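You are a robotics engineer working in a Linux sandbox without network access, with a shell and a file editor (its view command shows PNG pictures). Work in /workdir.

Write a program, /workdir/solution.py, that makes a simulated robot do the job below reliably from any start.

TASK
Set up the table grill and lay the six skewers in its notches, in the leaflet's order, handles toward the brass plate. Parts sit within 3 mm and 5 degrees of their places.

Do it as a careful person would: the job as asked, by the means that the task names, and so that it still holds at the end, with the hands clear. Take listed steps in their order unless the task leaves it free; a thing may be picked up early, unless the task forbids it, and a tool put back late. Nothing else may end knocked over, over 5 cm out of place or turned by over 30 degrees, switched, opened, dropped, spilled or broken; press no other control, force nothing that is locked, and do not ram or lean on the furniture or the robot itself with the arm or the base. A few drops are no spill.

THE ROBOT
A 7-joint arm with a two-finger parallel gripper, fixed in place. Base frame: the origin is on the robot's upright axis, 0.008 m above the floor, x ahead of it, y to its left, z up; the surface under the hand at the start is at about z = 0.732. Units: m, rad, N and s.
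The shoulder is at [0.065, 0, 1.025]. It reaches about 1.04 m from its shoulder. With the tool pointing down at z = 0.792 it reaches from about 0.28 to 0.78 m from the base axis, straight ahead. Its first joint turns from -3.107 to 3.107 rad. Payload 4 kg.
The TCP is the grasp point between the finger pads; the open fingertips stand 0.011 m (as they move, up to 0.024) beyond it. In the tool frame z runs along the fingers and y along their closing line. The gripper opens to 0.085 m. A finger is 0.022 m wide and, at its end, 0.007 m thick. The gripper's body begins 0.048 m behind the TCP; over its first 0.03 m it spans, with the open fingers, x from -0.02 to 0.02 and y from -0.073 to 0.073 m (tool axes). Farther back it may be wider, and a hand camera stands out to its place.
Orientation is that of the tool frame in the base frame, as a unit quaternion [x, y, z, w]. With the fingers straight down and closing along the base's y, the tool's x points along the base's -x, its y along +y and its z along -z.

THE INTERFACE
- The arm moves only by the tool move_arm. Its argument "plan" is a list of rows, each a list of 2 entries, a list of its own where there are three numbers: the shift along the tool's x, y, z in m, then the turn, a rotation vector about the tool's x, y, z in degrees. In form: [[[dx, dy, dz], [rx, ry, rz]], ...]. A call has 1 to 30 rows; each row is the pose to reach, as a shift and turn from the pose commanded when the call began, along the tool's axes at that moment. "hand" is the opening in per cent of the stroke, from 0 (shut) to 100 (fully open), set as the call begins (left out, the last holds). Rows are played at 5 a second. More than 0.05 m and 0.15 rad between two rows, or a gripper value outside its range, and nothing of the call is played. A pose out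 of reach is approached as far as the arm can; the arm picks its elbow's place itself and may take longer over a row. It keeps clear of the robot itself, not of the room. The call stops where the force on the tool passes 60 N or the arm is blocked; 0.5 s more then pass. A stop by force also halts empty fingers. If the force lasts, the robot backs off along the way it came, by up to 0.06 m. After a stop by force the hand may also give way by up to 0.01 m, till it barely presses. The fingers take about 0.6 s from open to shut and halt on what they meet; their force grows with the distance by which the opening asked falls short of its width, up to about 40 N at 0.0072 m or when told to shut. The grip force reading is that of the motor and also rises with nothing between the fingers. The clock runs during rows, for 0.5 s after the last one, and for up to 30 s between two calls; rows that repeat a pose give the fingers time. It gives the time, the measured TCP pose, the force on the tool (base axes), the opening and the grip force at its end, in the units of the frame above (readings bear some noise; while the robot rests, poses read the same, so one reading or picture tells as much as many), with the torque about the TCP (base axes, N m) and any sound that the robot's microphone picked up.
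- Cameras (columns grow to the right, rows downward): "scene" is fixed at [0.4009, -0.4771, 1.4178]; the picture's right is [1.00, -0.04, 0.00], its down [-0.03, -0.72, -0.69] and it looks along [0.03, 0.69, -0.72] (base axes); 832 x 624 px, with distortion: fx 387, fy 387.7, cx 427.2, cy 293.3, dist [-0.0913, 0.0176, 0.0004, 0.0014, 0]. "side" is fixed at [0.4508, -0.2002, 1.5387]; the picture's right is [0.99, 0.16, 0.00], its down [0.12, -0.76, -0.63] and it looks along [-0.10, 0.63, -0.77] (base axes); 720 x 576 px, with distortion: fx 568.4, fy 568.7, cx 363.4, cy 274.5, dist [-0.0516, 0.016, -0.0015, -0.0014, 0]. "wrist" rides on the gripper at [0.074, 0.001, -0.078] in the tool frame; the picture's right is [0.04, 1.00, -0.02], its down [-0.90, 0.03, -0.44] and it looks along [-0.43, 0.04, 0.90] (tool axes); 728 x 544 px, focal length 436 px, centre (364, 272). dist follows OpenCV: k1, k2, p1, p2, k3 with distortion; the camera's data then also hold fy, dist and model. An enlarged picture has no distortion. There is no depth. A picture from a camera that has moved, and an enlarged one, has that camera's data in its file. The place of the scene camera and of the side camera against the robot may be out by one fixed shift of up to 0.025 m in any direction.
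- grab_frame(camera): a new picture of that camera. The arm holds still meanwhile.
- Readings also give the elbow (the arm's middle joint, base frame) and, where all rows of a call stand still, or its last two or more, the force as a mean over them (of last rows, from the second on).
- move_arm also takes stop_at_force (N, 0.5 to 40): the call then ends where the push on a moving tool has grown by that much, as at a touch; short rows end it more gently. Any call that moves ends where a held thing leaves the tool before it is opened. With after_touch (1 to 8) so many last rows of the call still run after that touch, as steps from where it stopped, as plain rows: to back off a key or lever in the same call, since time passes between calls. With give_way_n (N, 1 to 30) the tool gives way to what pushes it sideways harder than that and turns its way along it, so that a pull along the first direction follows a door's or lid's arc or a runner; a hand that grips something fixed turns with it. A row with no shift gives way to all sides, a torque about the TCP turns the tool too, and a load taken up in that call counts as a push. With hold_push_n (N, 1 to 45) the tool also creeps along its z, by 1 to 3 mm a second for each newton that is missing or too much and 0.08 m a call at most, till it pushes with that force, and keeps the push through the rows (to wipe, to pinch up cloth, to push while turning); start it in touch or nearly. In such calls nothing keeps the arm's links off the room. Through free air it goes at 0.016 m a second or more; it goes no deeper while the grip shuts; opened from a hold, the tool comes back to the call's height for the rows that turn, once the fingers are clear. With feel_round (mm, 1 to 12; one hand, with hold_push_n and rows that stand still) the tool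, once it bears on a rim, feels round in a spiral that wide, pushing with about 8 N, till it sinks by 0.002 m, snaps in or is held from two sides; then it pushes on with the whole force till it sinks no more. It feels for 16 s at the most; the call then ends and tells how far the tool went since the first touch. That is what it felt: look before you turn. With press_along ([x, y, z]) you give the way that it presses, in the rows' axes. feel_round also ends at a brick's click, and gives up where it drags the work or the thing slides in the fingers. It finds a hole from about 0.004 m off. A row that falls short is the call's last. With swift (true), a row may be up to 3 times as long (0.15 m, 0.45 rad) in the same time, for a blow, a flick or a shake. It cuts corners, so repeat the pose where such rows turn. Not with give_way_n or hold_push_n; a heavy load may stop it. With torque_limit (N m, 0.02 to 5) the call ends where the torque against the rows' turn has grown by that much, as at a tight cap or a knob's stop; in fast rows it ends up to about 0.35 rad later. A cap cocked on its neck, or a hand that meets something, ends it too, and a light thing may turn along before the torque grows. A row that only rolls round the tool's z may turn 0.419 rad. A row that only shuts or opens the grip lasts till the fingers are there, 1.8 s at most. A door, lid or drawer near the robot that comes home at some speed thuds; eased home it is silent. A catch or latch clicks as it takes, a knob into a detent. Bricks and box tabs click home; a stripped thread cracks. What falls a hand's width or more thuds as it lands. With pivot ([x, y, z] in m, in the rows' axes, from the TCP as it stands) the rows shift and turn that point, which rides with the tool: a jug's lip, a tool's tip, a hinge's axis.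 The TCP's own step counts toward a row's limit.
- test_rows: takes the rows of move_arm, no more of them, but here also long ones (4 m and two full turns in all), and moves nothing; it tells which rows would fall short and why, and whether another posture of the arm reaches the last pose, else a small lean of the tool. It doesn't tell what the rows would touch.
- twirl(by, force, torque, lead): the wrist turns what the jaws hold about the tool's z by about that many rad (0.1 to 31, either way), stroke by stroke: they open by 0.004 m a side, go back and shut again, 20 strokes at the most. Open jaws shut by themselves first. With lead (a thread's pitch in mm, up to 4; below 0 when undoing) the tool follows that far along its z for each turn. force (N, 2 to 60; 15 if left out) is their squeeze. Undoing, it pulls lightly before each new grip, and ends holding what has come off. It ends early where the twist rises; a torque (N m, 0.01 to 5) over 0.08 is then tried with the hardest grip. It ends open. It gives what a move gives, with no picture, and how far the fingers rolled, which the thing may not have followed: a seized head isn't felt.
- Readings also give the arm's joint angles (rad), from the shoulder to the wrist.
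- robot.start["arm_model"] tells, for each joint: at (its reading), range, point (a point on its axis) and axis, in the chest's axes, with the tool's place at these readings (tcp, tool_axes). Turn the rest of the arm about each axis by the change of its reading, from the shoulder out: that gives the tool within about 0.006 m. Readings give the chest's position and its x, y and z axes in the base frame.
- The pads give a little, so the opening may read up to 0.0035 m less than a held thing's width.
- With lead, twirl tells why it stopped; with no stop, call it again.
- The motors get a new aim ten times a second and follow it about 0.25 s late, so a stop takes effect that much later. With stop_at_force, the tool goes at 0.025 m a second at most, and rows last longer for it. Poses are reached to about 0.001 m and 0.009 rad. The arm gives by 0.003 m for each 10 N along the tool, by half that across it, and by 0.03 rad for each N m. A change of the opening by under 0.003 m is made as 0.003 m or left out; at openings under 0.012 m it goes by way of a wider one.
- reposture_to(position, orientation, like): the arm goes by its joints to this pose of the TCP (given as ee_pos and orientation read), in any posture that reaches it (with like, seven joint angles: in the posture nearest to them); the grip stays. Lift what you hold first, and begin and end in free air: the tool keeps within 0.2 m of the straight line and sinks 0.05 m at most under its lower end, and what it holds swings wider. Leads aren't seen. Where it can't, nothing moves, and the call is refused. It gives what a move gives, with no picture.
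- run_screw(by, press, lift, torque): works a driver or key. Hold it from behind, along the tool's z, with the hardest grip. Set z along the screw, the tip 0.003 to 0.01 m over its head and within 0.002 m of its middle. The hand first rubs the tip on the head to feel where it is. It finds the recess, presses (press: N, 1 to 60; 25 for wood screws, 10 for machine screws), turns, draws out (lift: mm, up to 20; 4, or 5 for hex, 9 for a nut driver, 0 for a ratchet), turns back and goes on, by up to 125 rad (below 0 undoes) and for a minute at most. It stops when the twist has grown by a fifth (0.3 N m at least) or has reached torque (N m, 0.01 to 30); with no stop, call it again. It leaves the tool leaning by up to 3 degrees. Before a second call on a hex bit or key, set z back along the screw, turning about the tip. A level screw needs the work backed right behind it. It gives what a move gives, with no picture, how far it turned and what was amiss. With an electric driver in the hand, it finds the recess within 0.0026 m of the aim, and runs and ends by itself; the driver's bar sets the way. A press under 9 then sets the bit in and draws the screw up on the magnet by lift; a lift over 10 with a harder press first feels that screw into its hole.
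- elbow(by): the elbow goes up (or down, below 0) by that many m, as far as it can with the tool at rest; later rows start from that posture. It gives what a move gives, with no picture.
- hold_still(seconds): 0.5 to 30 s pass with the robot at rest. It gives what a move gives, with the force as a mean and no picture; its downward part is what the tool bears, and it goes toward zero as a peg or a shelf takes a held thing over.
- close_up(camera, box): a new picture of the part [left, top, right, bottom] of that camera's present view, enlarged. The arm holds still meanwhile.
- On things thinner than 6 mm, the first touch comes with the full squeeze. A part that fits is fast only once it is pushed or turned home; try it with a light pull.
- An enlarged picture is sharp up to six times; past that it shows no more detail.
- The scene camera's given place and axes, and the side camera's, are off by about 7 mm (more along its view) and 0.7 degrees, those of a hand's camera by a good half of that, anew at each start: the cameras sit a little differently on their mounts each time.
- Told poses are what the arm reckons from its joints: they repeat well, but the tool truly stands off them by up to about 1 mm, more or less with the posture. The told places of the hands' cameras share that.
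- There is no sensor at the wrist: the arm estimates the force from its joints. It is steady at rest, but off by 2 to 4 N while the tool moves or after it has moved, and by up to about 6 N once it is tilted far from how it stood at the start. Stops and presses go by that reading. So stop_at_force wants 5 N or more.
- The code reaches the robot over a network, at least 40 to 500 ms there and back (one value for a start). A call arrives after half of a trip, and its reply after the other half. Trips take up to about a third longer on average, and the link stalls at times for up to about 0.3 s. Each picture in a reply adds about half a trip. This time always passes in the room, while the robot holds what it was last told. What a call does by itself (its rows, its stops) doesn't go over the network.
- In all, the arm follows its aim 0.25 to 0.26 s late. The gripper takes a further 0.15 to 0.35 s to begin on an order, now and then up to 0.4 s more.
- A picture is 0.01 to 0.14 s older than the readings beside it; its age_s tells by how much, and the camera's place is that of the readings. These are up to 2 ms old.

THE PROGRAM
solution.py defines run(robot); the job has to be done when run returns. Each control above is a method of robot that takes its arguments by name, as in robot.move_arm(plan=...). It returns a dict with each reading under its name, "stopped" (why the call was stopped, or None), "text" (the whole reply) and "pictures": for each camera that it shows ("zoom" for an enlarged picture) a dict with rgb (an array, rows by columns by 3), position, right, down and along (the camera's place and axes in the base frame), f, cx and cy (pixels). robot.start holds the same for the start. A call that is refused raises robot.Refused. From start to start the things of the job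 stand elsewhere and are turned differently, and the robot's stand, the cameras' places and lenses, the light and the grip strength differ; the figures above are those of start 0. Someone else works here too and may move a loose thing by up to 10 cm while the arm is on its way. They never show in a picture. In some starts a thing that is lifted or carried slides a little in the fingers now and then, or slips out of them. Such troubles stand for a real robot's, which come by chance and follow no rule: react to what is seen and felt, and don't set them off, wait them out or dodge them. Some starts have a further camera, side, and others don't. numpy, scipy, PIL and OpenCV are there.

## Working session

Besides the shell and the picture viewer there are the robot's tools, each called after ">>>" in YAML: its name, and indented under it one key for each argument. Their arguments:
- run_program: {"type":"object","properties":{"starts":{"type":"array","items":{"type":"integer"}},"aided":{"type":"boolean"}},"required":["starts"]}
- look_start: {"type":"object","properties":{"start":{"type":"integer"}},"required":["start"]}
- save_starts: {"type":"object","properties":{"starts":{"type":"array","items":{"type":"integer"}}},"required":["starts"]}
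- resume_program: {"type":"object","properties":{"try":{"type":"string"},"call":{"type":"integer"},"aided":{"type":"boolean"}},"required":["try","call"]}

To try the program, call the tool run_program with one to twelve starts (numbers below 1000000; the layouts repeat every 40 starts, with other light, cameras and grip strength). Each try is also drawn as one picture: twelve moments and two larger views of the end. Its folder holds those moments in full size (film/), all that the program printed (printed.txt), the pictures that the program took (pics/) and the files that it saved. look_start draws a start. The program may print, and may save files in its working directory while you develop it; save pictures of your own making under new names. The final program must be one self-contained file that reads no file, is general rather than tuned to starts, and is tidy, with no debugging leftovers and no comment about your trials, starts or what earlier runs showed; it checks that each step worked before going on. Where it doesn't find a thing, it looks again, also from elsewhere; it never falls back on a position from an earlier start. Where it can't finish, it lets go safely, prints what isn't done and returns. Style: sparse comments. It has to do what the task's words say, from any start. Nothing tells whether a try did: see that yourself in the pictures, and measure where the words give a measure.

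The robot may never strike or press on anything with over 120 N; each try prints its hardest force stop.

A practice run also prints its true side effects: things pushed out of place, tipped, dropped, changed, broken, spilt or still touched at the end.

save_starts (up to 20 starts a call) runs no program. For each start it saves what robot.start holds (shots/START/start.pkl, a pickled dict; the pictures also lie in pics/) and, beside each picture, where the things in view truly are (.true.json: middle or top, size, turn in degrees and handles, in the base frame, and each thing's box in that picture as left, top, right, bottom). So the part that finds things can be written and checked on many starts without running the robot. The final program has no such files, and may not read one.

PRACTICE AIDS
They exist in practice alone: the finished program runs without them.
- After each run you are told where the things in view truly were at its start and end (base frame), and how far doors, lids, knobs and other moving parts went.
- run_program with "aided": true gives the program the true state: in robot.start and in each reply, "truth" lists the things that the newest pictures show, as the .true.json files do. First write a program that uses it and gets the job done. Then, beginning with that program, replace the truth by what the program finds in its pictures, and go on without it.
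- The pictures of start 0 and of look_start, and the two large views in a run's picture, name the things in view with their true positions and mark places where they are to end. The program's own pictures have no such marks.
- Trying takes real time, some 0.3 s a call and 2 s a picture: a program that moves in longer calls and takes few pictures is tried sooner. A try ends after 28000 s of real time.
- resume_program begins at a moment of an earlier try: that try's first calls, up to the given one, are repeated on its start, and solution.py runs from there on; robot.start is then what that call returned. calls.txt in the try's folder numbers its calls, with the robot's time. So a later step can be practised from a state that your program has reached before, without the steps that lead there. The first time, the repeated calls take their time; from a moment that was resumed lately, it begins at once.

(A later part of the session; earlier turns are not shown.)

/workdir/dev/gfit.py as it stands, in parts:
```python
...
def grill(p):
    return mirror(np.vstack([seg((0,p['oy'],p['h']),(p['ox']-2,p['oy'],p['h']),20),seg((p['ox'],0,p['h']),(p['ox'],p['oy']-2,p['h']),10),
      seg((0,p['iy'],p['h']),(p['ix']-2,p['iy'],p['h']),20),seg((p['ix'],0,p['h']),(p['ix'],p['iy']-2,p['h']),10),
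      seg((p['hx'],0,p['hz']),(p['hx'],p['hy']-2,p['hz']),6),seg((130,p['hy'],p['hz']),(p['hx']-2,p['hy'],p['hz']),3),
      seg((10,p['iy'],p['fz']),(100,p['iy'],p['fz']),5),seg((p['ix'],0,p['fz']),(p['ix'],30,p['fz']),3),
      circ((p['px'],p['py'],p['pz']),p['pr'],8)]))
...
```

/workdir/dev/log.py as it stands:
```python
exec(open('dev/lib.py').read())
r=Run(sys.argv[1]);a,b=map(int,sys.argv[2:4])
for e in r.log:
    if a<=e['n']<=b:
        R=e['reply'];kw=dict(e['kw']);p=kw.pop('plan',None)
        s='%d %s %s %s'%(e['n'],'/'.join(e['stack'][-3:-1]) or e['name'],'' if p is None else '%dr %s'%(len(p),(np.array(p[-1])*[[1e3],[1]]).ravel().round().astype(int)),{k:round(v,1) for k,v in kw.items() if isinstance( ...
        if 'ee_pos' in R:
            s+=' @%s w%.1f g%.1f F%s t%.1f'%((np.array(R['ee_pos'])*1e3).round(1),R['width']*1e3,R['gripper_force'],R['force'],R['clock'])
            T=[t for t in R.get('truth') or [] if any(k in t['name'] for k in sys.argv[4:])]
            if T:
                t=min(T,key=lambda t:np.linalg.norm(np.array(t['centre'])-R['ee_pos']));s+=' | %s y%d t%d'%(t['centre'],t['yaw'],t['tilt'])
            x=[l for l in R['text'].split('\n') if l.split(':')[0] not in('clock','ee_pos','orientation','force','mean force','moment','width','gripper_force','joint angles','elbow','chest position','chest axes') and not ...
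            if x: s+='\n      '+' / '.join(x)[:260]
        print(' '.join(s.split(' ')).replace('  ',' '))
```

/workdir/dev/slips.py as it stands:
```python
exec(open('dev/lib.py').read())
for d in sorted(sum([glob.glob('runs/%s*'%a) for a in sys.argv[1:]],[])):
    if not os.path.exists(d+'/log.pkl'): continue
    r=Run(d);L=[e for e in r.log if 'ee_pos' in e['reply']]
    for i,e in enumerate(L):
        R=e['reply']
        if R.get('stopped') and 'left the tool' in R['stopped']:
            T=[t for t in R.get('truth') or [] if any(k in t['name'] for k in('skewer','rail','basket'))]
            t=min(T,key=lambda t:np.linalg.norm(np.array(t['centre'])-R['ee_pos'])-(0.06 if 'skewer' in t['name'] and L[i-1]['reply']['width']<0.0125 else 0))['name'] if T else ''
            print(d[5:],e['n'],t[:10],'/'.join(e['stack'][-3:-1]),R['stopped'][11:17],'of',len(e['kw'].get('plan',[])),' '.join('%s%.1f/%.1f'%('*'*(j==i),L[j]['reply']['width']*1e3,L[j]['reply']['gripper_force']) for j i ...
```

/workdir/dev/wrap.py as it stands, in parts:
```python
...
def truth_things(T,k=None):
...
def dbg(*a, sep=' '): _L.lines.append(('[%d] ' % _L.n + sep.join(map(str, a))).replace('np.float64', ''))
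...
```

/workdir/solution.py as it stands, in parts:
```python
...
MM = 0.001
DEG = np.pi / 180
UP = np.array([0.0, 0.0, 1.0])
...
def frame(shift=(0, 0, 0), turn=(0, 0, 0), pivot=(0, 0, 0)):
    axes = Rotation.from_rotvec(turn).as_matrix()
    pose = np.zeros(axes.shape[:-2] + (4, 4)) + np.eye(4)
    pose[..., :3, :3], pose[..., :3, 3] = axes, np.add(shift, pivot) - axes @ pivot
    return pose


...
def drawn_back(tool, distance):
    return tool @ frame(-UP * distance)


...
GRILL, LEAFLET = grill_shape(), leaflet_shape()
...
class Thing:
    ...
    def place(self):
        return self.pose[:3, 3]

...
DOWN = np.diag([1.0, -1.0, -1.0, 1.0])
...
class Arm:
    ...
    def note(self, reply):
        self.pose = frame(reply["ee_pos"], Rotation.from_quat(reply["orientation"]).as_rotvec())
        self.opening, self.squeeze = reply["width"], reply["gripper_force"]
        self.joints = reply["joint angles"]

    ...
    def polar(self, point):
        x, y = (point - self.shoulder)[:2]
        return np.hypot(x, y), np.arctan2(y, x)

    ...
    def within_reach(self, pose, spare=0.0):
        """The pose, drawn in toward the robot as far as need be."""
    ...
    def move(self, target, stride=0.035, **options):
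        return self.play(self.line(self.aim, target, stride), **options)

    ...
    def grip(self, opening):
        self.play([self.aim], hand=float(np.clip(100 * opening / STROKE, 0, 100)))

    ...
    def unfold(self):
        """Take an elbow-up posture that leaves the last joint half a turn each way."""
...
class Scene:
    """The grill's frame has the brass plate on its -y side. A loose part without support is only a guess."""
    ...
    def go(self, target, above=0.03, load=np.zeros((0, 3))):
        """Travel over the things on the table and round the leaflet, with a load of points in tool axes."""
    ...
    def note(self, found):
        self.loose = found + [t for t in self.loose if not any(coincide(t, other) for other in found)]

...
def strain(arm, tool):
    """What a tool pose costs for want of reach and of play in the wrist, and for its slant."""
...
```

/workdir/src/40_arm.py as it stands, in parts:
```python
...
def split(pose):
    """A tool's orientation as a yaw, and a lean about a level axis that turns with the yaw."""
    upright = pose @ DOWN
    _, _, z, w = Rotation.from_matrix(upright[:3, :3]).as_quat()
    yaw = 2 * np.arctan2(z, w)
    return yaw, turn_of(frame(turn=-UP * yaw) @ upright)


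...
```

```bash
cd /workdir && python dev/sum.py 014_start58 | head -50
```

```text
014_start58 FAIL 0.8 0.6 0.7 0.5 2.0! +12.2! +1.0 -0.4! -0.2 +11.5! | 1292 calls 2025s
   low: still 0.29 hand 0.40 chk 0.83 grill 0.27 | grip m10 c6 c7 p6 p11 m4 m9 m5 p6 m7 m8 m12 m10 c10 p8 p6 p11 p11 p6 p7 p5 p6 p11 p7 p5 p5
     [124] TROUBLE it slipped out of the fingers
     [133] == rail 1 FALLEN rail s0.95 v1.00 err[ 0.6 -0.4 6.6 180. ] tilt90
     [158] == rail 1 FALLEN rail s0.95 v1.00 err[ 0.2 -0.3 6.5 179.5] tilt90
     [285] SLID? 0.51 0.4
     [289] SLID? 0.4 0.4
     [295] SLID? 0.45 0.35
     [304] STOP row 6: force aske [carry, put, move, play]
     [321] STOP row 6: force aske [carry, put, move, play]
     [328] TROUBLE it did not go into its place
     [453] NOT IN PLACE skewer 2 (chicken)
     [509] NOT IN PLACE skewer 3 (pepper)
     [556] TROUBLE it slipped out of the fingers
     [581] TROUBLE it slipped out of the fingers
     [586] NOT IN PLACE skewer 1 (mince)
     [586] NOT IN PLACE skewer 3 (pepper)
     [622] TROUBLE there is no way to take it
     [626] NOT IN PLACE skewer 3 (pepper)
     [668] SLID? 0.46 0.57
     [673] TROUBLE it slipped out of the fingers
     [678] NOT IN PLACE skewer 1 (mince)
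     [691] TROUBLE it is no longer where it was seen
     [713] TROUBLE it slipped out of the fingers
     [737] TROUBLE the fingers closed on nothing
     [755] TROUBLE it is no longer where it was seen
     [773] TROUBLE it is no longer where it was seen
     [778] NOT IN PLACE skewer 4 (mince)
     [847] TROUBLE there is no way to take it
     [851] NOT IN PLACE skewer 1 (mince)
     [870] TROUBLE the fingers closed on nothing
     [875] NOT IN PLACE skewer 1 (mince)
     [879] TROUBLE there is no way to take it
     [887] TROUBLE there is no way to take it
     [891] NOT IN PLACE skewer 1 (mince)
     [895] TROUBLE there is no way to take it
     [899] NOT IN PLACE skewer 1 (mince)
     [903] TROUBLE there is no way to take it
     [907] NOT IN PLACE skewer 1 (mince)
     [939] NOT IN PLACE skewer 1 (mince)
     [948] TROUBLE it is no longer where it was seen
     [970] SLID? 0.55 0.7
     [983] NOT IN PLACE skewer 1 (mince)
     [983] NOT IN PLACE skewer 3 (pepper)
     [1008] NOT IN PLACE skewer 3 (pepper)
     [1008] NOT IN PLACE skewer 6 (pepper)
     [1034] NOT IN PLACE skewer 1 (mince)
     [1034] NOT IN PLACE skewer 6 (pepper)
     [1064] NOT IN PLACE skewer 1 (mince)
     [1064] NOT IN PLACE skewer 6 (pepper)
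```

```bash
cd /workdir && python dev/slips.py 009 01 | sed 's/_start/ /'; sed -n '/== rail 1/,/== skewer 4/p' runs/014_start58/dbg.txt | grep -v 'still there\|examine\|width' | cut -c1-140 | sed -n '28,95p'
```

```text
009 22 55 chicken sk grip row 1: of 1 10.8/2.4 18.8/0.0 *10.4/6.7 10.4/6.8 10.4/6.5
009 22 113 pepper ske move row 2: of 4 25.6/0.0 10.0/39.2 *16.4/2.1 10.8/5.3 10.8/5.0
009 22 220 chicken sk move row 4: of 4 25.6/0.1 10.4/31.8 *10.0/0.0 10.0/0.0 9.6/6.6
009 4 101 chicken sk grip row 1: of 1 10.7/1.6 25.5/0.1 *14.0/1.7 9.5/0.0 9.5/0.1
009 4 151 pepper ske grip row 1: of 1 10.7/1.1 25.5/0.0 *18.5/0.1 9.5/0.1 9.5/0.1
009 4 180 chicken sk grip row 1: of 1 10.7/2.2 26.5/0.1 *10.7/7.1 10.7/6.3 10.7/6.0
009 4 265 mince skew grip row 1: of 1 10.7/0.5 26.5/0.2 *11.2/1.9 8.5/0.2 8.5/0.8
010 0 128 mince skew take/move row 4: of 4 25.7/0.0 8.9/10.5 *9.2/0.1 30.5/0.0 30.0/0.0
010 17 102 notched ra go/travel row 5: of 30 13.3/34.1 13.3/33.4 *0.0/25.4 30.1/0.0 30.1/0.2
010 18 127 chicken sk take/move row 3: of 3 25.7/0.1 9.9/15.3 *4.3/0.1 30.4/0.1 30.4/0.1
010 18 192 mince skew pinch/grip row 1: of 1 26.0/0.0 26.0/0.0 *8.7/0.0 26.0/0.1 8.7/7.1
013 17 115 notched ra put/go row 4: of 30 13.3/33.2 13.3/33.8 *0.0/25.6 0.0/25.3 0.0/25.3
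014 49 143 mince skew carry/move row 3: of 4 26.0/0.0 8.0/21.3 *10.8/1.6 6.8/0.1 6.8/0.2
014 51 146 mince skew pinch/grip row 1: of 1 9.9/3.7 26.4/0.1 *8.4/1.6 26.0/0.0 8.1/3.2
014 54 144 mince skew pinch/grip row 1: of 1 26.4/0.0 26.4/0.1 *10.8/2.5 26.1/0.1 9.9/5.0
014 58 120 notched ra put/go row 4: of 15 14.0/28.2 14.0/28.1 *0.0/22.7 0.0/22.5 0.0/22.6
014 58 552 pepper ske put/go row 14 of 20 10.4/4.2 10.4/3.4 *8.4/0.0 8.4/0.2 8.4/0.0
014 58 577 mince skew put/go row 5: of 14 12.9/9.3 12.3/8.7 *8.7/0.0 8.7/0.1 8.7/0.0
014 58 669 notched ra put/move row 2: of 2 11.2/6.2 12.9/8.5 *8.1/0.1 8.1/0.2 8.1/0.1
014 58 709 mince skew carry/move row 3: of 3 26.3/0.1 10.1/8.2 *7.6/0.2 7.6/0.0 7.6/0.0
014 58 824 mince skew pinch/grip row 1: of 1 26.0/0.0 26.0/0.1 *9.5/2.0 26.3/0.1 8.1/10.5
014 72 36 charcoal b put/go row 5: of 13 14.0/19.3 14.0/19.9 *0.0/16.0 0.0/15.8 0.0/16.0
014 72 197 mince skew carry/move row 4: of 4 26.0/0.2 10.4/5.6 *18.8/0.1 9.2/0.0 9.2/0.1
014 72 260 mince skew put/move row 6: of 6 10.4/5.0 10.4/4.2 *10.4/4.5 10.1/4.3 9.5/3.9
014 72 264 mince skew settle/move row 1: of 1 10.1/4.3 9.5/3.9 *9.5/2.8 9.5/3.3 9.5/3.0
014 72 287 mince skew pinch/grip row 1: of 1 26.0/0.1 26.0/0.0 *10.4/2.8 25.5/0.0 9.2/7.2
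[133] grasp cost 0.3 yaw 0 [6. 0.] [-2.  0. 22.] 46
[142] in hand [-0.3  0.3 -0.4] [-0.  -0.1  0. ] dip -0 rail s0.95 v0.56 err[  0.6  -0.4   5.8 179.5] tilt90 27.7
[142] check grill grill s0.90 v0.42 err[-0.1  0.6 -1.3 -0.2]
[145] in hand [0.2 0.3 0.1] [-0.  -0.   0.1] dip -0 rail s0.98 v0.54 err[  0.8  -0.4   6.2 179.5] tilt90 28.0
[147] down False [[-0.2, 0.9, 0.6], [0.3, 0.8, 0.2]] slant 6
[147] gap 0.6
[154] grill grill s0.88 v1.00 err[ 0.7  0.8 -1.3 -0.2]
[154] review rail 1 [ 0.   1.6 -3.2] [-0.   1.2 -0.1] rail s0.45 v1.00 err[ 0.5 54.3 -5.1 -0.4] tilt90
[158] == rail 1 FALLEN rail s0.95 v1.00 err[  0.2  -0.3   6.5 179.5] tilt90
[158] grasp cost 10.6 yaw 0 [ 0. 50.] [  0. -10.  21.] 37
[168] in hand [-0.6 -0.2  0.1] [0.  0.  0.1] dip 0 rail s0.85 v0.42 err[ 0.5  2.1  0.2 -0.2] tilt8 28.1
[168] check grill grill s0.83 v0.11 err[ 0.7  0.7 -1.3 -0.2]
[171] in hand [ 0.8  0.1 -0.2] [ 0.1 -0.1 -0.1] dip 0 rail s0.88 v0.42 err[ 0.8  1.5  0.5 -0.2] tilt8 27.2
[176] down False [[0.1, -0.6, 1.0], [0.4, -0.7, 0.5]] slant 42
[176] gap 1.0
[183] grill grill s0.88 v1.00 err[ 0.4  0.7 -1.3 -0.2]
[183] review rail 1 [-0.   1.6 -3. ] [-0.   0.7 -0.1] rail s0.45 v1.00 err[  0.5 -56.3  -5.   -0.3]
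[187] == rail 1  rail s0.92 v1.00 err[ 0.5  0.6 -0.7 -0.2]
[187] grasp cost 13.8 yaw 0 [0. 0.] [ 0.  0. 28.] 34
[196] in hand [-0.7  0.3 -0.3] [-0.   0.1  0.2] dip -0 rail s0.96 v0.34 err[-0.9 -1.6 -0.9 -0.3] tilt4 28.4
[196] check grill grill s0.89 v0.49 err[ 0.1  0.4 -1.3 -0.2]
[199] in hand [-0.3 -0.2 -0.1] [ 0.  -0.1 -0.1] dip 4 rail s0.97 v0.34 err[-2.   0.4  8.3 -0. ] tilt5 28.5
[204] down False [[87.3, -77.4, 59.7], [-128.0, 141.6, 37.9]] slant 4
[205] in hand [ 0.4 -0.1  0.3] [ 0. -0. -0.] dip 5 rail s0.96 v0.34 err[-1.3  1.  10.1  0.4] tilt5 28.2
[205] gap 59.9
[209] in hand [-0.4  0.3  0.2] [-0.   0.1  0. ] dip 0 rail s0.95 v0.34 err[-1.1 -0.6 -0.4 -0.2] tilt4 27.8
[214] down False [[104.0, -121.6, 10.6], [-114.1, 123.9, -7.6]] slant 4
[215] in hand [-0.1 -0.2 -0. ] [ 0.  -3.5 -0. ] dip 1 rail s0.94 v0.33 err[-0.6  0.6  0.5 -0.5] tilt1 27.7
[215] gap 2.6
[225] grill grill s0.87 v1.00 err[ 0.6  0.6 -1.3 -0.2]
[225] review rail 1 [-0.1  1.8 -2.7] [ 0.   0.6 -0.1] rail s0.43 v1.00 err[-3.5  1.4 -3.7 77.7]
[229] seek
      rail s0.92 v0.85 err[ 0.9  0.5 -1.3 -0.3]
      rail s0.89 v1.00 err[ 0.1  0.  -0.9 -0.5]
      rail s0.89 v1.00 err[ 0.1  0.  -0.8 -0.5]
[229] == rail 1  rail s0.89 v1.00 err[ 0.1  0.  -0.8 -0.5]
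[229] grasp cost 14.5 yaw 0 [6. 0.] [-2.  0. 29.] 34
[238] in hand [-0.2  0.4 -0.4] [-0.  0. -0.] dip -0 rail s0.97 v0.34 err[ 1.2  0.7 -1.1  0.3] tilt4 27.9
[238] check grill grill s0.88 v0.45 err[ 0.2  0.6 -1.3 -0.3]
[241] in hand [-0.2  0.2  0.4] [-0.  0.  0.] dip -0 rail s0.97 v0.35 err[ 0.8  0.5 -0.7  0.4] tilt5 27.6
[246] down False [[60.4, -219.9, 11.3], [-79.2, 223.3, -7.3]] slant 7
[247] in hand [ 0.5 -0.4 -0.2] [ 0.  -3.7 -0. ] dip 0 rail s0.97 v0.35 err[ 0.9  0.6  0.8 -0.5] tilt4 27.3
[247] gap 2.8
[254] grill grill s0.85 v1.00 err[ 0.6  0.5 -1.3 -0.2]
[254] review rail 1 [-0.4  1.8 -2.4] [-0.   0.2 -0. ] rail s0.44 v1.00 err[  7.1   3.6  -3.3 -54.3]
[258] seek
      rail s0.92 v0.88 err[ 1.2  0.5 -1.3 -0.2]
      rail s0.89 v1.00 err[-0.5  0.2 -0.5 -0.3]
      rail s0.89 v1.00 err[-0.5  0.2 -0.5 -0.3]
[258] == rail 1  rail s0.89 v1.00 err[-0.5  0.2 -0.5 -0.3]
[258] grasp cost 15.5 yaw 180 [-6.  0.] [ 2.  0. 29.] 34
[267] in hand [ 0.3 -0.3 -1.3] [ 0.  -0.7 -0.2] dip -1 rail s0.79 v0.36 err[-1.2 -0.6  1.4 -0.3] tilt4 28.3
[267] check grill grill s0.88 v0.45 err[-0.1  0.5 -1.3 -0.3]
[270] in hand [-0.6 -0.1  1.2] [ 0.  -1.1  0.1] dip -1 rail s0.87 v0.34 err[-1.5 -0.   4.6 -0.4] tilt4 27.8
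[275] down False [[-0.6, -0.0, 2.8], [-0.3, -0.1, 4.6]] slant 9
[276] in hand [0.1 0.2 0.1] [-0.  -1.6 -0.1] dip -2 rail s0.87 v0.33 err[-1.8 -0.   2.8 -0.4] tilt4 27.9
[276] gap 8.3
[280] in hand [ 0.8 -0.4 -0.2] [ 0.   0.3 -0.1] dip 0 rail s0.88 v0.33 err[-1.2 -0.2  7.8  0. ] tilt5 26.9
[284] down False [[0.8, 0.7, 3.4], [0.9, 0.7, 4.2]] slant 10
[285] SLID? 0.51 0.4
[285] in hand [-0.1  0.6  0.8] [-0.  -2.4  0. ] dip -3 rail s0.51 v0.35 err[-0.9  1.3  3.6 -5.1] tilt4 27.4
[285] gap 10.4
[289] SLID? 0.4 0.4
[289] in hand [-0.8  0.3  1.2] [-0.   2.6  0.1] dip -1 rail s0.40 v0.39 err[  2.2   0.2  14.1 -14.3] tilt4 28.1
[294] down False [[-126.2, -217.0, 0.5], [103.2, 220.5, 17.7]] slant 10
[295] SLID? 0.45 0.35
[295] in hand [-0.3 -0.8 -0.9] [ 0.  -0.6 -0.5] dip -4 rail s0.45 v0.37 err[  1.5   1.5   6.3 -10.5] tilt4 28.3
[295] gap 18.3
```

```bash
cd /workdir && python dev/log.py runs/009_start22 108 116 skewer | cut -c1-150; python dev/log.py runs/009_start22 216 224 skewer | cut -c1-150; python dev/log.py runs/014_start49 139 145 skewer| cut -c1-150; python dev/log.py runs/010_start18 124 128 skewer| cut -c1-150; cat dev/exp_grip.py dev/pinch.py
```

```text
108 grab_frame 
109 move 4r [ 0 0 15 0 0 0] @[325.5 369.9 775.3] w10.8 g1.6 F[-1.4, -0.1, 0.7] t213.9 | [0.389, 0.406, 0.757] y-60 t0
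110 grip 1r [0 0 0 0 0 0] {'hand': 30.6} @[325.5 370. 775.3] w25.6 g0.0 F[-1.3, -0.2, 0.8] t215.3 | [0.389, 0.406, 0.757] y-60 t0
111 grab_frame 
112 grip 1r [0 0 0 0 0 0] {'hand': 10.6} @[325.5 369.9 775.3] w10.0 g39.2 F[-1.3, -0.3, 0.8] t217.0 | [0.389, 0.406, 0.757] y-60 t0
113 move 4r [ 0  0 -15  0  0  0] @[325.4 369.9 780.4] w16.4 g2.1 F[0.8, -2.8, -0.1] t217.7 | [0.389, 0.406, 0.757] y-60 t0
   stopped in row 2: the held thing left the tool; the commanded pose is now the measured one
114 hold_still {'seconds': 3} @[325.4 369.8 780.4] w10.8 g5.3 F[0.8, -2.7, -0.1] t221.4 | [0.389, 0.406, 0.757] y-60 t0
115 grab_frame 
116 move 2r [0 0 5 0 0 0] @[325.4 370. 777.1] w10.8 g5.0 F[-1.6, -3.5, 5.4] t222.7 | [0.389, 0.406, 0.758] y-60 t3
216 move 4r [ 0 0 15 0 0 0] @[394.7 546.8 774.9] w10.8 g1.1 F[-1.3, -1.8, 1.9] t372.6 | [0.335, 0.507, 0.757] y124 t0
217 grip 1r [0 0 0 0 0 0] {'hand': 30.6} @[394.9 546.9 775. ] w25.6 g0.1 F[-1.2, -1.7, 1.7] t373.8 | [0.335, 0.507, 0.757] y124 t0
218 grab_frame 
219 grip 1r [0 0 0 0 0 0] {'hand': 10.6} @[394.8 546.9 774.9] w10.4 g31.8 F[-1.2, -1.7, 1.7] t375.4 | [0.335, 0.507, 0.757] y124 t0
220 move 4r [ 0  0 -15  0  0  0] @[394.9 547.1 790.1] w10.0 g0.0 F[0.8, -1.7, -1.0] t376.8 | [0.336, 0.507, 0.757] y124 t0
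   stopped in row 4: the held thing left the tool; the commanded pose is now the measured one
221 hold_still {'seconds': 3} @[394.8 547.1 790.2] w10.0 g0.0 F[0.8, -1.7, -1.1] t380.4 | [0.336, 0.507, 0.757] y124 t0
222 grab_frame 
223 move 3r [ 0 0 15 0 0 0] @[395. 547.2 775.5] w9.6 g6.6 F[-1.1, -0.9, 0.2] t382.5 | [0.336, 0.507, 0.758] y124 t3
224 grip 1r [0 0 0 0 0 0] {'hand': 30.6} @[394.9 547.2 775.5] w25.6 g0.2 F[-1.3, -1.2, 0.0] t383.7 | [0.335, 0.507, 0.757] y124 t0
139 take/still_there 
140 pinch/grip 1r [0 0 0 0 0 0] {'hand': 9.7} @[ 624.7 -132.1 777.3] w9.6 g3.7 F[-1.2, 0.3, 1.5] t233.5 | [0.556, -0.155, 0.76] y108 t0
141 release/grip 1r [0 0 0 0 0 0] {'hand': 30.6} @[ 624.7 -132.2 777.4] w26.0 g0.0 F[-1.2, 0.3, 1.5] t234.7 | [0.556, -0.155, 0.76] y108 t0
142 pinch/grip 1r [0 0 0 0 0 0] {'hand': 9.0} @[ 624.7 -132.2 777.3] w8.0 g21.3 F[-1.1, 0.2, 1.7] t236.0 | [0.556, -0.155, 0.76] y108 t0
143 carry/move 4r [ 0  0 -30  0  0  0] @[ 625.5 -131.4 796.7] w10.8 g1.6 F[-0.8, -0.2, 1.3] t237.0 | [0.556, -0.155, 0.76] y108 t0
   stopped in row 3: the held thing left the tool; the commanded pose is now the measured one
144 put/go 30r [  7  89 -132  0  0 -163] @[590.7 -48.9 928.8] w6.8 g0.1 F[0.3, 0.6, 1.2] t243.6 | [0.521, -0.072, 0.76] y-66 t0
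145 go/play {'seconds': 0.5} @[590.7 -49. 928.8] w6.8 g0.2 F[0.0, 0.6, 1.1] t244.7 | [0.521, -0.072, 0.76] y-66 t0
124 take/move 1r [-10  0 28  0  0  0] {'hand': 30.6} @[ 724.8 -309.9 798.2] w25.7 g0.0 F[3.0, -1.3, -1.9] t207.3 | [0.663, -0.337, 0.747] y-106 t0
125 take/move 8r [-9 0 29 0 0 0] {'stop_at_force': 8} @[ 724. -309.1 768. ] w25.7 g0.1 F[1.2, 1.3, -0.2] t209.5 | [0.663, -0.337, 0.747] y-106 t0
126 pinch/grip 1r [0 0 0 0 0 0] {'hand': 10.6} @[ 723.8 -309.1 767.9] w9.9 g15.3 F[1.1, 1.9, -1.0] t210.8 | [0.663, -0.337, 0.747] y-106 t0
127 take/move 3r [ 9  0 -29  0  0  0] @[ 724.5 -309.3 798.3] w4.3 g0.1 F[0.5, 0.3, 0.0] t211.8 | [0.663, -0.337, 0.747] y-106 t0
   stopped in row 3: the held thing left the tool; the commanded pose is now the measured one
128 grab_frame 

def run(robot):
    job = Job(robot); job.prepare(); arm, scene = job.arm, job.scene
    done = set()
    for thing in [t for t in scene.loose if t.shape is SKEWER]:
        first = thing.kind not in done; done.add(thing.kind)
        options = list(grasps(thing))
        costs = [g.cost for g in options] + awkwardness(arm, options, thing.pose, [t for t in scene.loose if t is not thing] + [scene.grill], 0.02)
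        grasp = options[costs.argmin()]
        scene.go(arm.within_reach(raised(thing.pose @ grasp.hold, 0.06)), 0.03)
        thing = fit([arm.look()], thing, (1, 3, 0, 0, 0, 2, 0), 3 * MM)
        target = thing.pose @ grasp.hold
        arm.move(arm.within_reach(raised(target, 0.03)), hand=100 * grasp.opening / STROKE)
        arm.move(target, 4 * MM); arm.look()
        dbg('==', chk(thing), 'k %.3f' % scene.scale, (split(grasp.hold)[1] / DEG).round(), ((inverse(target) @ arm.pose)[:3, 3] * 1e3).round(1))
        for w in (11, 10, 9, 8, 7, 6, 5) if first else (10, 9, 8):
            arm.grip(w * MM); a = (arm.opening * 1e3, arm.reply['gripper_force'])
            arm.move(arm.within_reach(raised(target, 0.015)), 5 * MM)
            arm.note(robot.hold_still(seconds=3)); arm.look()
            t = min([t for t in truth_things(_L.truth, _L.k) if t.shape is SKEWER], key=lambda t: np.linalg.norm(t.place - thing.place))
            dbg(w, '%.1f %.1f' % a, '-> %.1f %.1f' % (arm.opening * 1e3, arm.reply['gripper_force']), 'rise %.0f tilt %d' % ((t.place - thing.place)[2] * 1e3, t.tilt))
            arm.move(target, 5 * MM); arm.grip(grasp.opening); arm.look()
        arm.move(arm.within_reach(raised(target, 0.05)), 0.015); arm.grip(STROKE)
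exec(open('dev/lib.py').read())
kind=sys.argv[1]
for d in sorted(sum([glob.glob('runs/%s*'%a) for a in sys.argv[2:]],[])):
    r=Run(d);L=r.log;full=max(e['reply'].get('gripper_force',0) for e in L);print(d[5:],'k%.3f w%.1f full %.0f'%(r.k,11.8*r.k,full));prev=None
    for i,e in enumerate(L):
        R=e['reply']
        if 'hand' in e['kw'] and 0<e['kw']['hand']<14:
            tool=frame(R['ee_pos'],Rotation.from_quat(R['orientation']).as_rotvec())
            T=[t for t in truth_things(R.get('truth'),r.k) if t.shape is SKEWER]
            t=min(T,key=lambda t:t.distance(apply(tool,[0,0,0.018])))
            if t.kind==kind:
                h=apply(inverse(t.pose)@tool,[0,0,0.024])*1e3;s=[]
                for f in L[i:i+9]:
                    if 'hand' in f['kw'] and f is not e: break
                    Q=f['reply']
                    if 'ee_pos' in Q: s.append('%.1f/%.1f'%(Q['width']*1e3,Q['gripper_force']))
                print('  ',e['n'],'tip',h.round(1),'from %.0f cmd %.2f (%.1f) dt%.1f'%(prev['width']*1e3,e['kw']['hand']*.85,e['kw']['hand']*.85-11.8*r.k,R['clock']-prev['clock']),' '.join(s[:3]),t.raw['size'][0])
        if 'ee_pos' in R: prev=R
```

```bash
cd /workdir && cp -r src old/src_014
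cat > dev/exp_stat.py <<'EOF'

def run(robot):
    arm = Arm(robot); scene = Scene(arm)
    T0 = robot.start['truth']; k = _L.k
    things = truth_things(T0, k); scene.grill = [t for t in things if t.shape is GRILL][0]; scene.table = scene.grill.place[2]; scene.scale = k
    arm.unfold()
    def cycle(tag, wide, cmd, n):
        for _ in range(n):
            arm.grip(wide); t0 = _L.log[-1]['reply']['clock']; arm.grip(cmd); s = ['%.1f/%.1f' % (arm.opening * 1e3, arm.squeeze)]; dt = _L.log[-1]['reply']['clock'] - t0
            for _ in range(2):
                arm.note(robot.hold_still(seconds=0.5)); s.append('%.1f/%.1f' % (arm.opening * 1e3, arm.squeeze))
            dbg(tag, '%.1f' % (cmd * 1e3), 'dt%.1f' % dt, *s)
        arm.grip(wide)
    cycle('air', 26 * MM, 9 * MM, 10); cycle('air', 30 * MM, 18 * MM, 10)
    def at(thing, x, floor, wide):
        best = None
        for yaw in (0, 180):
            for lean in range(-30, 31, 3):
                hold = frame((x * MM * k, 0, 0), (0, lean * DEG, 0)) @ frame(turn=UP * yaw * DEG) @ DOWN
                hold = drawn_back(hold, 0.0245 + (floor * MM + 0.011 * abs(np.sin(lean * DEG))) / np.cos(lean * DEG))
                c = abs(lean) / 5 + strain(arm, thing.pose @ hold)
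                if best is None or c < best[0]: best = c, thing.pose @ hold
        arm.grip(wide); scene.go(arm.within_reach(drawn_back(best[1], 0.04))); arm.move(best[1], 5 * MM)
    def leave(): arm.move(arm.within_reach(drawn_back(arm.aim, 0.04)))
    sk = lambda kind: sorted([t for t in things if t.kind == kind], key=lambda t: arm.polar(t.place)[0])
    at(sk('pepper')[0], -100, -6, 26 * MM); cycle('handle', 26 * MM, (11.8 * k - 2.7) * MM, 30); leave()
    at(sk('chicken')[0], -10, -8, 29 * MM); cycle('chicken', 29 * MM, (21 * k - 3) * MM, 30); leave()
    at(sk('mince')[0], -10, -8, 29 * MM)
    for less in (1, 2, 3, 4): cycle('mince', 29 * MM, (21 * k - less) * MM, 4)
    leave()
EOF
cat src/*.py dev/exp_stat.py dev/wrap.py > solution.py
```

```text
(no output)
```

>>> run_program:
  starts: [4,22,49,72]
  aided: true

```text
start 4: the program ran to its end; ended at 466 s after 406 calls; force stops 0; side effects: skewer kefta0 broken; picture: runs/015_start4/film.png
truly, at the start (base frame, m): table grill middle [0.413, 0.387, 0.782], turned -34.0 degrees; charcoal basket middle [0.106, 0.421, 0.765], turned -14.0 degrees; charcoal basket middle [0.502, 0.061, 0.765], turned -46.0 degrees; notched rail middle [0.23, 0.288, 0.754], turned -28.0 degrees; notched rail middle [0.34, 0.275, 0.754], turned -49.0 degrees; mince skewer middle [0.265, 0.534, 0.756], turned 116.0 degrees; chicken skewer middle [0.249, 0.595, 0.756], turned 140.0 degrees; pepper skewer middle [0.55, 0.263, 0.756], turned -54.0 degrees; mince skewer middle [0.627, 0.198, 0.756], turned 136.0 degrees; chicken skewer middle [0.188, 0.614, 0.756], turned -59.0 degrees; pepper skewer middle [0.604, 0.253, 0.756], turned 139.0 degrees; oblong plate middle [0.249, 0.586, 0.745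], turned -47.0 degrees
truly, at the end (base frame, m): table grill middle [0.413, 0.387, 0.782], turned -34.0 degrees; charcoal basket middle [0.106, 0.421, 0.765], turned -14.0 degrees; charcoal basket middle [0.502, 0.061, 0.765], turned -46.0 degrees; notched rail middle [0.23, 0.288, 0.754], turned -28.0 degrees; notched rail middle [0.34, 0.275, 0.754], turned -49.0 degrees; mince skewer middle [0.265, 0.534, 0.756], turned 116.0 degrees; chicken skewer middle [0.249, 0.595, 0.756], turned 140.0 degrees; pepper skewer middle [0.55, 0.263, 0.756], turned -54.0 degrees; mince skewer middle [0.627, 0.198, 0.756], turned 136.0 degrees; chicken skewer middle [0.188, 0.614, 0.756], turned -59.0 degrees; pepper skewer middle [0.604, 0.254, 0.756], turned 139.0 degrees; oblong plate middle [0.249, 0.586, 0.745], turned -47.0 degrees; grill leaflet middle [0.602, 0.612, 0.875], turned -41.0 degrees
real 353 s, cpu 1 s, 406 calls

start 22: the program ran to its end; ended at 507 s after 405 calls; force stops 0; side effects: skewer kefta0 broken; picture: runs/015_start22/film.png
truly, at the start (base frame, m): table grill middle [0.469, 0.221, 0.784], turned -39.0 degrees; charcoal basket middle [0.222, 0.32, 0.767], turned -63.0 degrees; charcoal basket middle [0.521, -0.152, 0.767], turned -59.0 degrees; notched rail middle [0.414, 0.135, 0.756], turned -48.0 degrees; notched rail middle [0.318, 0.107, 0.756], turned -64.0 degrees; mince skewer middle [0.382, 0.447, 0.757], turned 119.0 degrees; chicken skewer middle [0.335, 0.507, 0.757], turned 124.0 degrees; pepper skewer middle [0.389, 0.406, 0.757], turned -60.0 degrees; mince skewer middle [0.632, 0.006, 0.757], turned 127.0 degrees; chicken skewer middle [0.667, -0.044, 0.757], turned -43.0 degrees; pepper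 skewer middle [0.715, -0.066, 0.757], turned -56.0 degrees; oblong plate middle [0.683, -0.034, 0.747], turned -60.0 degrees; triangle pastry middle [0.615, -0.291, 0.757], turned -58.0 degrees; round biscuit middle [0.687, -0.266, 0.759], turned -70.0 degrees; long blue dish middle [0.687, -0.266, 0.748], turned -70.0 degrees
truly, at the end (base frame, m): table grill middle [0.469, 0.221, 0.784], turned -39.0 degrees; charcoal basket middle [0.222, 0.32, 0.767], turned -63.0 degrees; charcoal basket middle [0.521, -0.152, 0.767], turned -59.0 degrees; notched rail middle [0.414, 0.135, 0.756], turned -48.0 degrees; notched rail middle [0.318, 0.107, 0.756], turned -64.0 degrees; mince skewer middle [0.383, 0.447, 0.757], turned 119.0 degrees; chicken skewer middle [0.335, 0.507, 0.757], turned 124.0 degrees; pepper skewer middle [0.389, 0.405, 0.757], turned -60.0 degrees; mince skewer middle [0.632, 0.006, 0.757], turned 127.0 degrees; chicken skewer middle [0.667, -0.044, 0.757], turned -43.0 degrees; pepper skewer middle [0.715, -0.066, 0.757], turned -56.0 degrees; oblong plate middle [0.356, 0.457, 0.747], turned -60.0 degrees; grill leaflet middle [0.716, 0.374, 0.876], turned -60.0 degrees
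real 377 s, cpu 1 s, 405 calls

start 49: the program ran to its end; ended at 470 s after 405 calls; force stops 0; side effects: skewer kefta1 broken; picture: runs/015_start49/film.png
truly, at the start (base frame, m): table grill middle [0.555, 0.145, 0.786], turned 60.0 degrees; charcoal basket middle [0.336, 0.41, 0.769], turned 94.0 degrees; charcoal basket middle [0.361, -0.214, 0.769], turned -72.0 degrees; notched rail middle [0.302, 0.206, 0.758], turned -83.0 degrees; notched rail middle [0.389, 0.097, 0.758], turned -103.0 degrees; mince skewer middle [0.518, 0.392, 0.76], turned 88.0 degrees; chicken skewer middle [0.528, -0.123, 0.76], turned 108.0 degrees; pepper skewer middle [0.495, 0.435, 0.76], turned 97.0 degrees; mince skewer middle [0.556, -0.153, 0.76], turned 108.0 degrees; chicken skewer middle [0.517, 0.488, 0.76], turned 90.0 degrees; pepper skewer middle [0.521, -0.072, 0.76], turned -66.0 degrees; oblong plate middle [0.541, -0.107, 0.749], turned -72.0 degrees; crescent pastry middle [0.602, -0.272, 0.761], turned -78.0 degrees; grill leaflet middle [0.796, 0.267, 0.878], turned -83.0 degrees
truly, at the end (base frame, m): table grill middle [0.555, 0.145, 0.786], turned 60.0 degrees; charcoal basket middle [0.336, 0.41, 0.769], turned 94.0 degrees; charcoal basket middle [0.361, -0.214, 0.769], turned -72.0 degrees; notched rail middle [0.302, 0.206, 0.758], turned -83.0 degrees; notched rail middle [0.389, 0.097, 0.758], turned -103.0 degrees; mince skewer middle [0.518, 0.392, 0.76], turned 88.0 degrees; chicken skewer middle [0.528, -0.122, 0.76], turned 108.0 degrees; pepper skewer middle [0.495, 0.435, 0.76], turned 97.0 degrees; mince skewer middle [0.556, -0.153, 0.76], turned 108.0 degrees; chicken skewer middle [0.517, 0.488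, 0.76], turned 90.0 degrees; pepper skewer middle [0.521, -0.072, 0.76], turned -66.0 degrees; oblong plate middle [0.541, -0.107, 0.749], turned -72.0 degrees; crescent pastry middle [0.602, -0.272, 0.761], turned -78.0 degrees; round biscuit middle [0.533, -0.306, 0.76], turned -63.0 degrees; long blue dish middle [0.533, -0.306, 0.75], turned -63.0 degrees; triangle pastry middle [0.47, -0.336, 0.76], turned -51.0 degrees
real 371 s, cpu 1 s, 405 calls

start 72: the program ran to its end; ended at 583 s after 405 calls; force stops 0; side effects: none; picture: runs/015_start72/film.png
truly, at the start (base frame, m): table grill middle [0.553, 0.438, 0.789], turned -66.0 degrees; charcoal basket middle [0.237, 0.554, 0.77], turned -58.0 degrees; charcoal basket middle [0.548, 0.089, 0.77], turned -156.0 degrees; notched rail middle [0.473, 0.358, 0.758], turned -65.0 degrees; notched rail middle [0.418, 0.292, 0.758], turned -76.0 degrees; mince skewer middle [0.441, 0.678, 0.76], turned 108.0 degrees; chicken skewer middle [0.411, 0.711, 0.76], turned 109.0 degrees; pepper skewer middle [0.446, 0.637, 0.76], turned 110.0 degrees; mince skewer middle [0.768, 0.154, 0.76], turned 114.0 degrees; chicken skewer middle [0.751, 0.195, 0.76], turned 121.0 degrees; pepper skewer middle [0.701, 0.246, 0.76], turned -61.0 degrees; oblong plate middle [0.442, 0.677, 0.748], turned -59.0 degrees
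truly, at the end (base frame, m): table grill middle [0.553, 0.438, 0.789], turned -66.0 degrees; charcoal basket middle [0.237, 0.554, 0.77], turned -58.0 degrees; charcoal basket middle [0.548, 0.089, 0.77], turned -156.0 degrees; notched rail middle [0.473, 0.358, 0.758], turned -65.0 degrees; notched rail middle [0.418, 0.292, 0.758], turned -76.0 degrees; mince skewer middle [0.441, 0.678, 0.76], turned 108.0 degrees; chicken skewer middle [0.411, 0.711, 0.76], turned 109.0 degrees; pepper skewer middle [0.446, 0.637, 0.76], turned 110.0 degrees; mince skewer middle [0.768, 0.154, 0.76], turned 114.0 degrees; chicken skewer middle [0.751, 0.195, 0.76], turned 121.0 degrees; pepper skewer middle [0.701, 0.246, 0.76], turned -61.0 degrees; oblong plate middle [0.737, 0.2, 0.748], turned -57.0 degrees; triangle pastry middle [0.692, -0.009, 0.758], turned -94.0 degrees; round biscuit middle [0.763, -0.03, 0.759], turned -106.0 degrees; long blue dish middle [0.763, -0.03, 0.749], turned -106.0 degrees; crescent pastry middle [0.842, -0.053, 0.76], turned -121.0 degrees
real 437 s, cpu 1 s, 405 calls
```

```bash
cd /workdir && cat > dev/stat.py <<'EOF'
import sys,glob,re,numpy as np,collections
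for d in sorted(glob.glob('runs/%s*'%sys.argv[1])):
    print(d);G=collections.defaultdict(list)
    for l in open(d+'/dbg.txt'):
        p=l.split()
        if len(p)>4 and p[3].startswith('dt'): G[p[1],p[2]].append((float(p[3][2:]),[tuple(map(float,x.split('/'))) for x in p[4:]],p[0]))
    for key,v in G.items():
        A=np.array([x[1] for x in v]);odd=[x for x,a in zip(v,A) if np.ptp(a[:,0])>1.3 or np.ptp(a[:,1])>3]
        if key[0].startswith('mince'): print('  ',*key,' | '.join(' '.join('%.1f/%.0f'%y for y in x[1][::2]) for x in v));continue
        print('  ',*key,'w',np.percentile(A[:,-1,0],[0,50,100]).round(1),'F',np.percentile(A[:,-1,1],[0,10,50,90,100]).round(1),'dt',np.percentile([x[0] for x in v],[0,50,100]))
        for x in odd: print('       odd',x)
EOF
python dev/stat.py 015
```

```text
runs/015_start22
   air 9.0 w [ 8.4  9.2 10. ] F [0.  0.1 0.1 0.1 0.2] dt [1.  1.2 1.3]
   air 18.0 w [18.4 18.4 18.4] F [0.  0.  0.  0.1 0.1] dt [1.2 1.3 1.4]
   handle 8.2 w [10.4 10.8 10.8] F [ 6.1  7.6  8.1 17.1 19.2] dt [1.1 1.3 1.6]
   chicken 16.5 w [18.8 18.8 18.8] F [6.2 7.3 7.7 8.  8.1] dt [1.1 1.3 1.7]
   mince 18.5 18.8/1 18.8/1 | 19.2/2 19.2/1 | 18.4/1 18.4/1 | 18.8/1 18.8/1
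   mince 17.5 14.4/27 16.8/0 | 16.8/0 16.8/0 | 16.8/0 16.8/0 | 16.8/0 16.8/0
   mince 16.5 15.9/0 15.9/0 | 15.9/0 15.9/0 | 15.9/0 15.9/0 | 15.9/0 15.9/0
   mince 15.5 15.2/0 15.2/1 | 15.2/0 15.2/0 | 15.2/0 15.2/0 | 15.2/0 15.2/0
runs/015_start4
   air 9.0 w [ 8.8 10.  10. ] F [0.  0.  0.1 0.1 0.1] dt [1.1 1.2 1.6]
   air 18.0 w [18. 18. 18.] F [0.  0.  0.1 0.1 0.1] dt [1.1 1.1 1.2]
   handle 8.2 w [10.7 10.7 10.7] F [6.9 7.2 7.5 7.9 8.1] dt [1.1 1.2 1.4]
   chicken 16.4 w [18.7 18.7 18.7] F [ 6.2  6.8  7.6  9.8 10.2] dt [1.  1.1 1.2]
   mince 18.4 18.5/1 18.5/1 | 18.7/1 18.7/1 | 19.2/1 19.2/2 | 18.5/1 18.5/1
   mince 17.4 18.0/1 18.0/2 | 18.0/2 18.0/2 | 17.3/4 17.3/5 | 17.5/0 17.5/0
   mince 16.4 16.5/0 16.5/0 | 16.5/0 16.5/0 | 16.5/0 16.5/0 | 16.5/0 16.5/0
   mince 15.4 16.0/1 16.0/1 | 16.0/0 16.0/0 | 15.2/1 15.2/1 | 15.5/1 15.5/1
runs/015_start49
   air 9.0 w [8.4 9.2 9.6] F [0.  0.  0.1 0.1 0.2] dt [1.2 1.2 1.3]
   air 18.0 w [18.4 18.4 18.4] F [0.  0.  0.  0.1 0.3] dt [1.  1.1 1.4]
   handle 8.2 w [10.4 10.4 10.4] F [ 9.9 10.2 10.6 11.1 11.3] dt [1.   1.35 1.4 ]
   chicken 16.5 w [18.8 18.8 18.8] F [6.1 6.3 6.7 7.2 7.5] dt [0.9 1.1 1.2]
   mince 18.5 18.8/1 18.8/1 | 19.2/2 19.2/1 | 18.8/1 18.8/1 | 19.2/1 19.2/1
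   mince 17.5 18.0/2 18.0/2 | 17.2/3 17.6/3 | 18.0/1 18.0/2 | 17.6/3 17.6/3
   mince 16.5 17.6/3 17.6/2 | 17.6/2 17.6/2 | 17.6/2 17.6/2 | 17.6/2 17.6/3
   mince 15.5 17.2/4 17.2/4 | 16.8/4 16.8/5 | 17.2/3 17.2/4 | 16.0/8 15.6/1
runs/015_start72
   air 9.0 w [ 8.4  9.2 10.1] F [0.  0.  0.  0.1 0.1] dt [1.4 1.5 1.6]
   air 18.0 w [17.9 17.9 17.9] F [0.  0.  0.  0.1 0.2] dt [1.2  1.45 1.5 ]
   handle 9.1 w [11.5 11.5 11.5] F [3.  3.6 5.  6.9 7.4] dt [1.3 1.5 1.9]
   chicken 18.1 w [20.4 20.4 20.7] F [3.1 3.7 3.8 4.3 4.4] dt [1.3 1.4 1.5]
   mince 20.1 20.7/1 20.7/1 | 20.4/1 20.4/0 | 20.7/1 20.7/1 | 20.4/1 20.4/1
   mince 19.1 19.9/0 19.6/0 | 19.6/0 19.6/0 | 19.6/0 19.6/0 | 19.6/0 19.6/0
   mince 18.1 21.6/0 18.8/1 | 18.5/0 18.5/1 | 18.8/1 18.8/1 | 18.5/1 18.5/1
   mince 17.1 17.9/1 17.9/1 | 17.6/2 17.6/1 | 17.1/2 17.1/3 | 17.6/2 17.6/1
```

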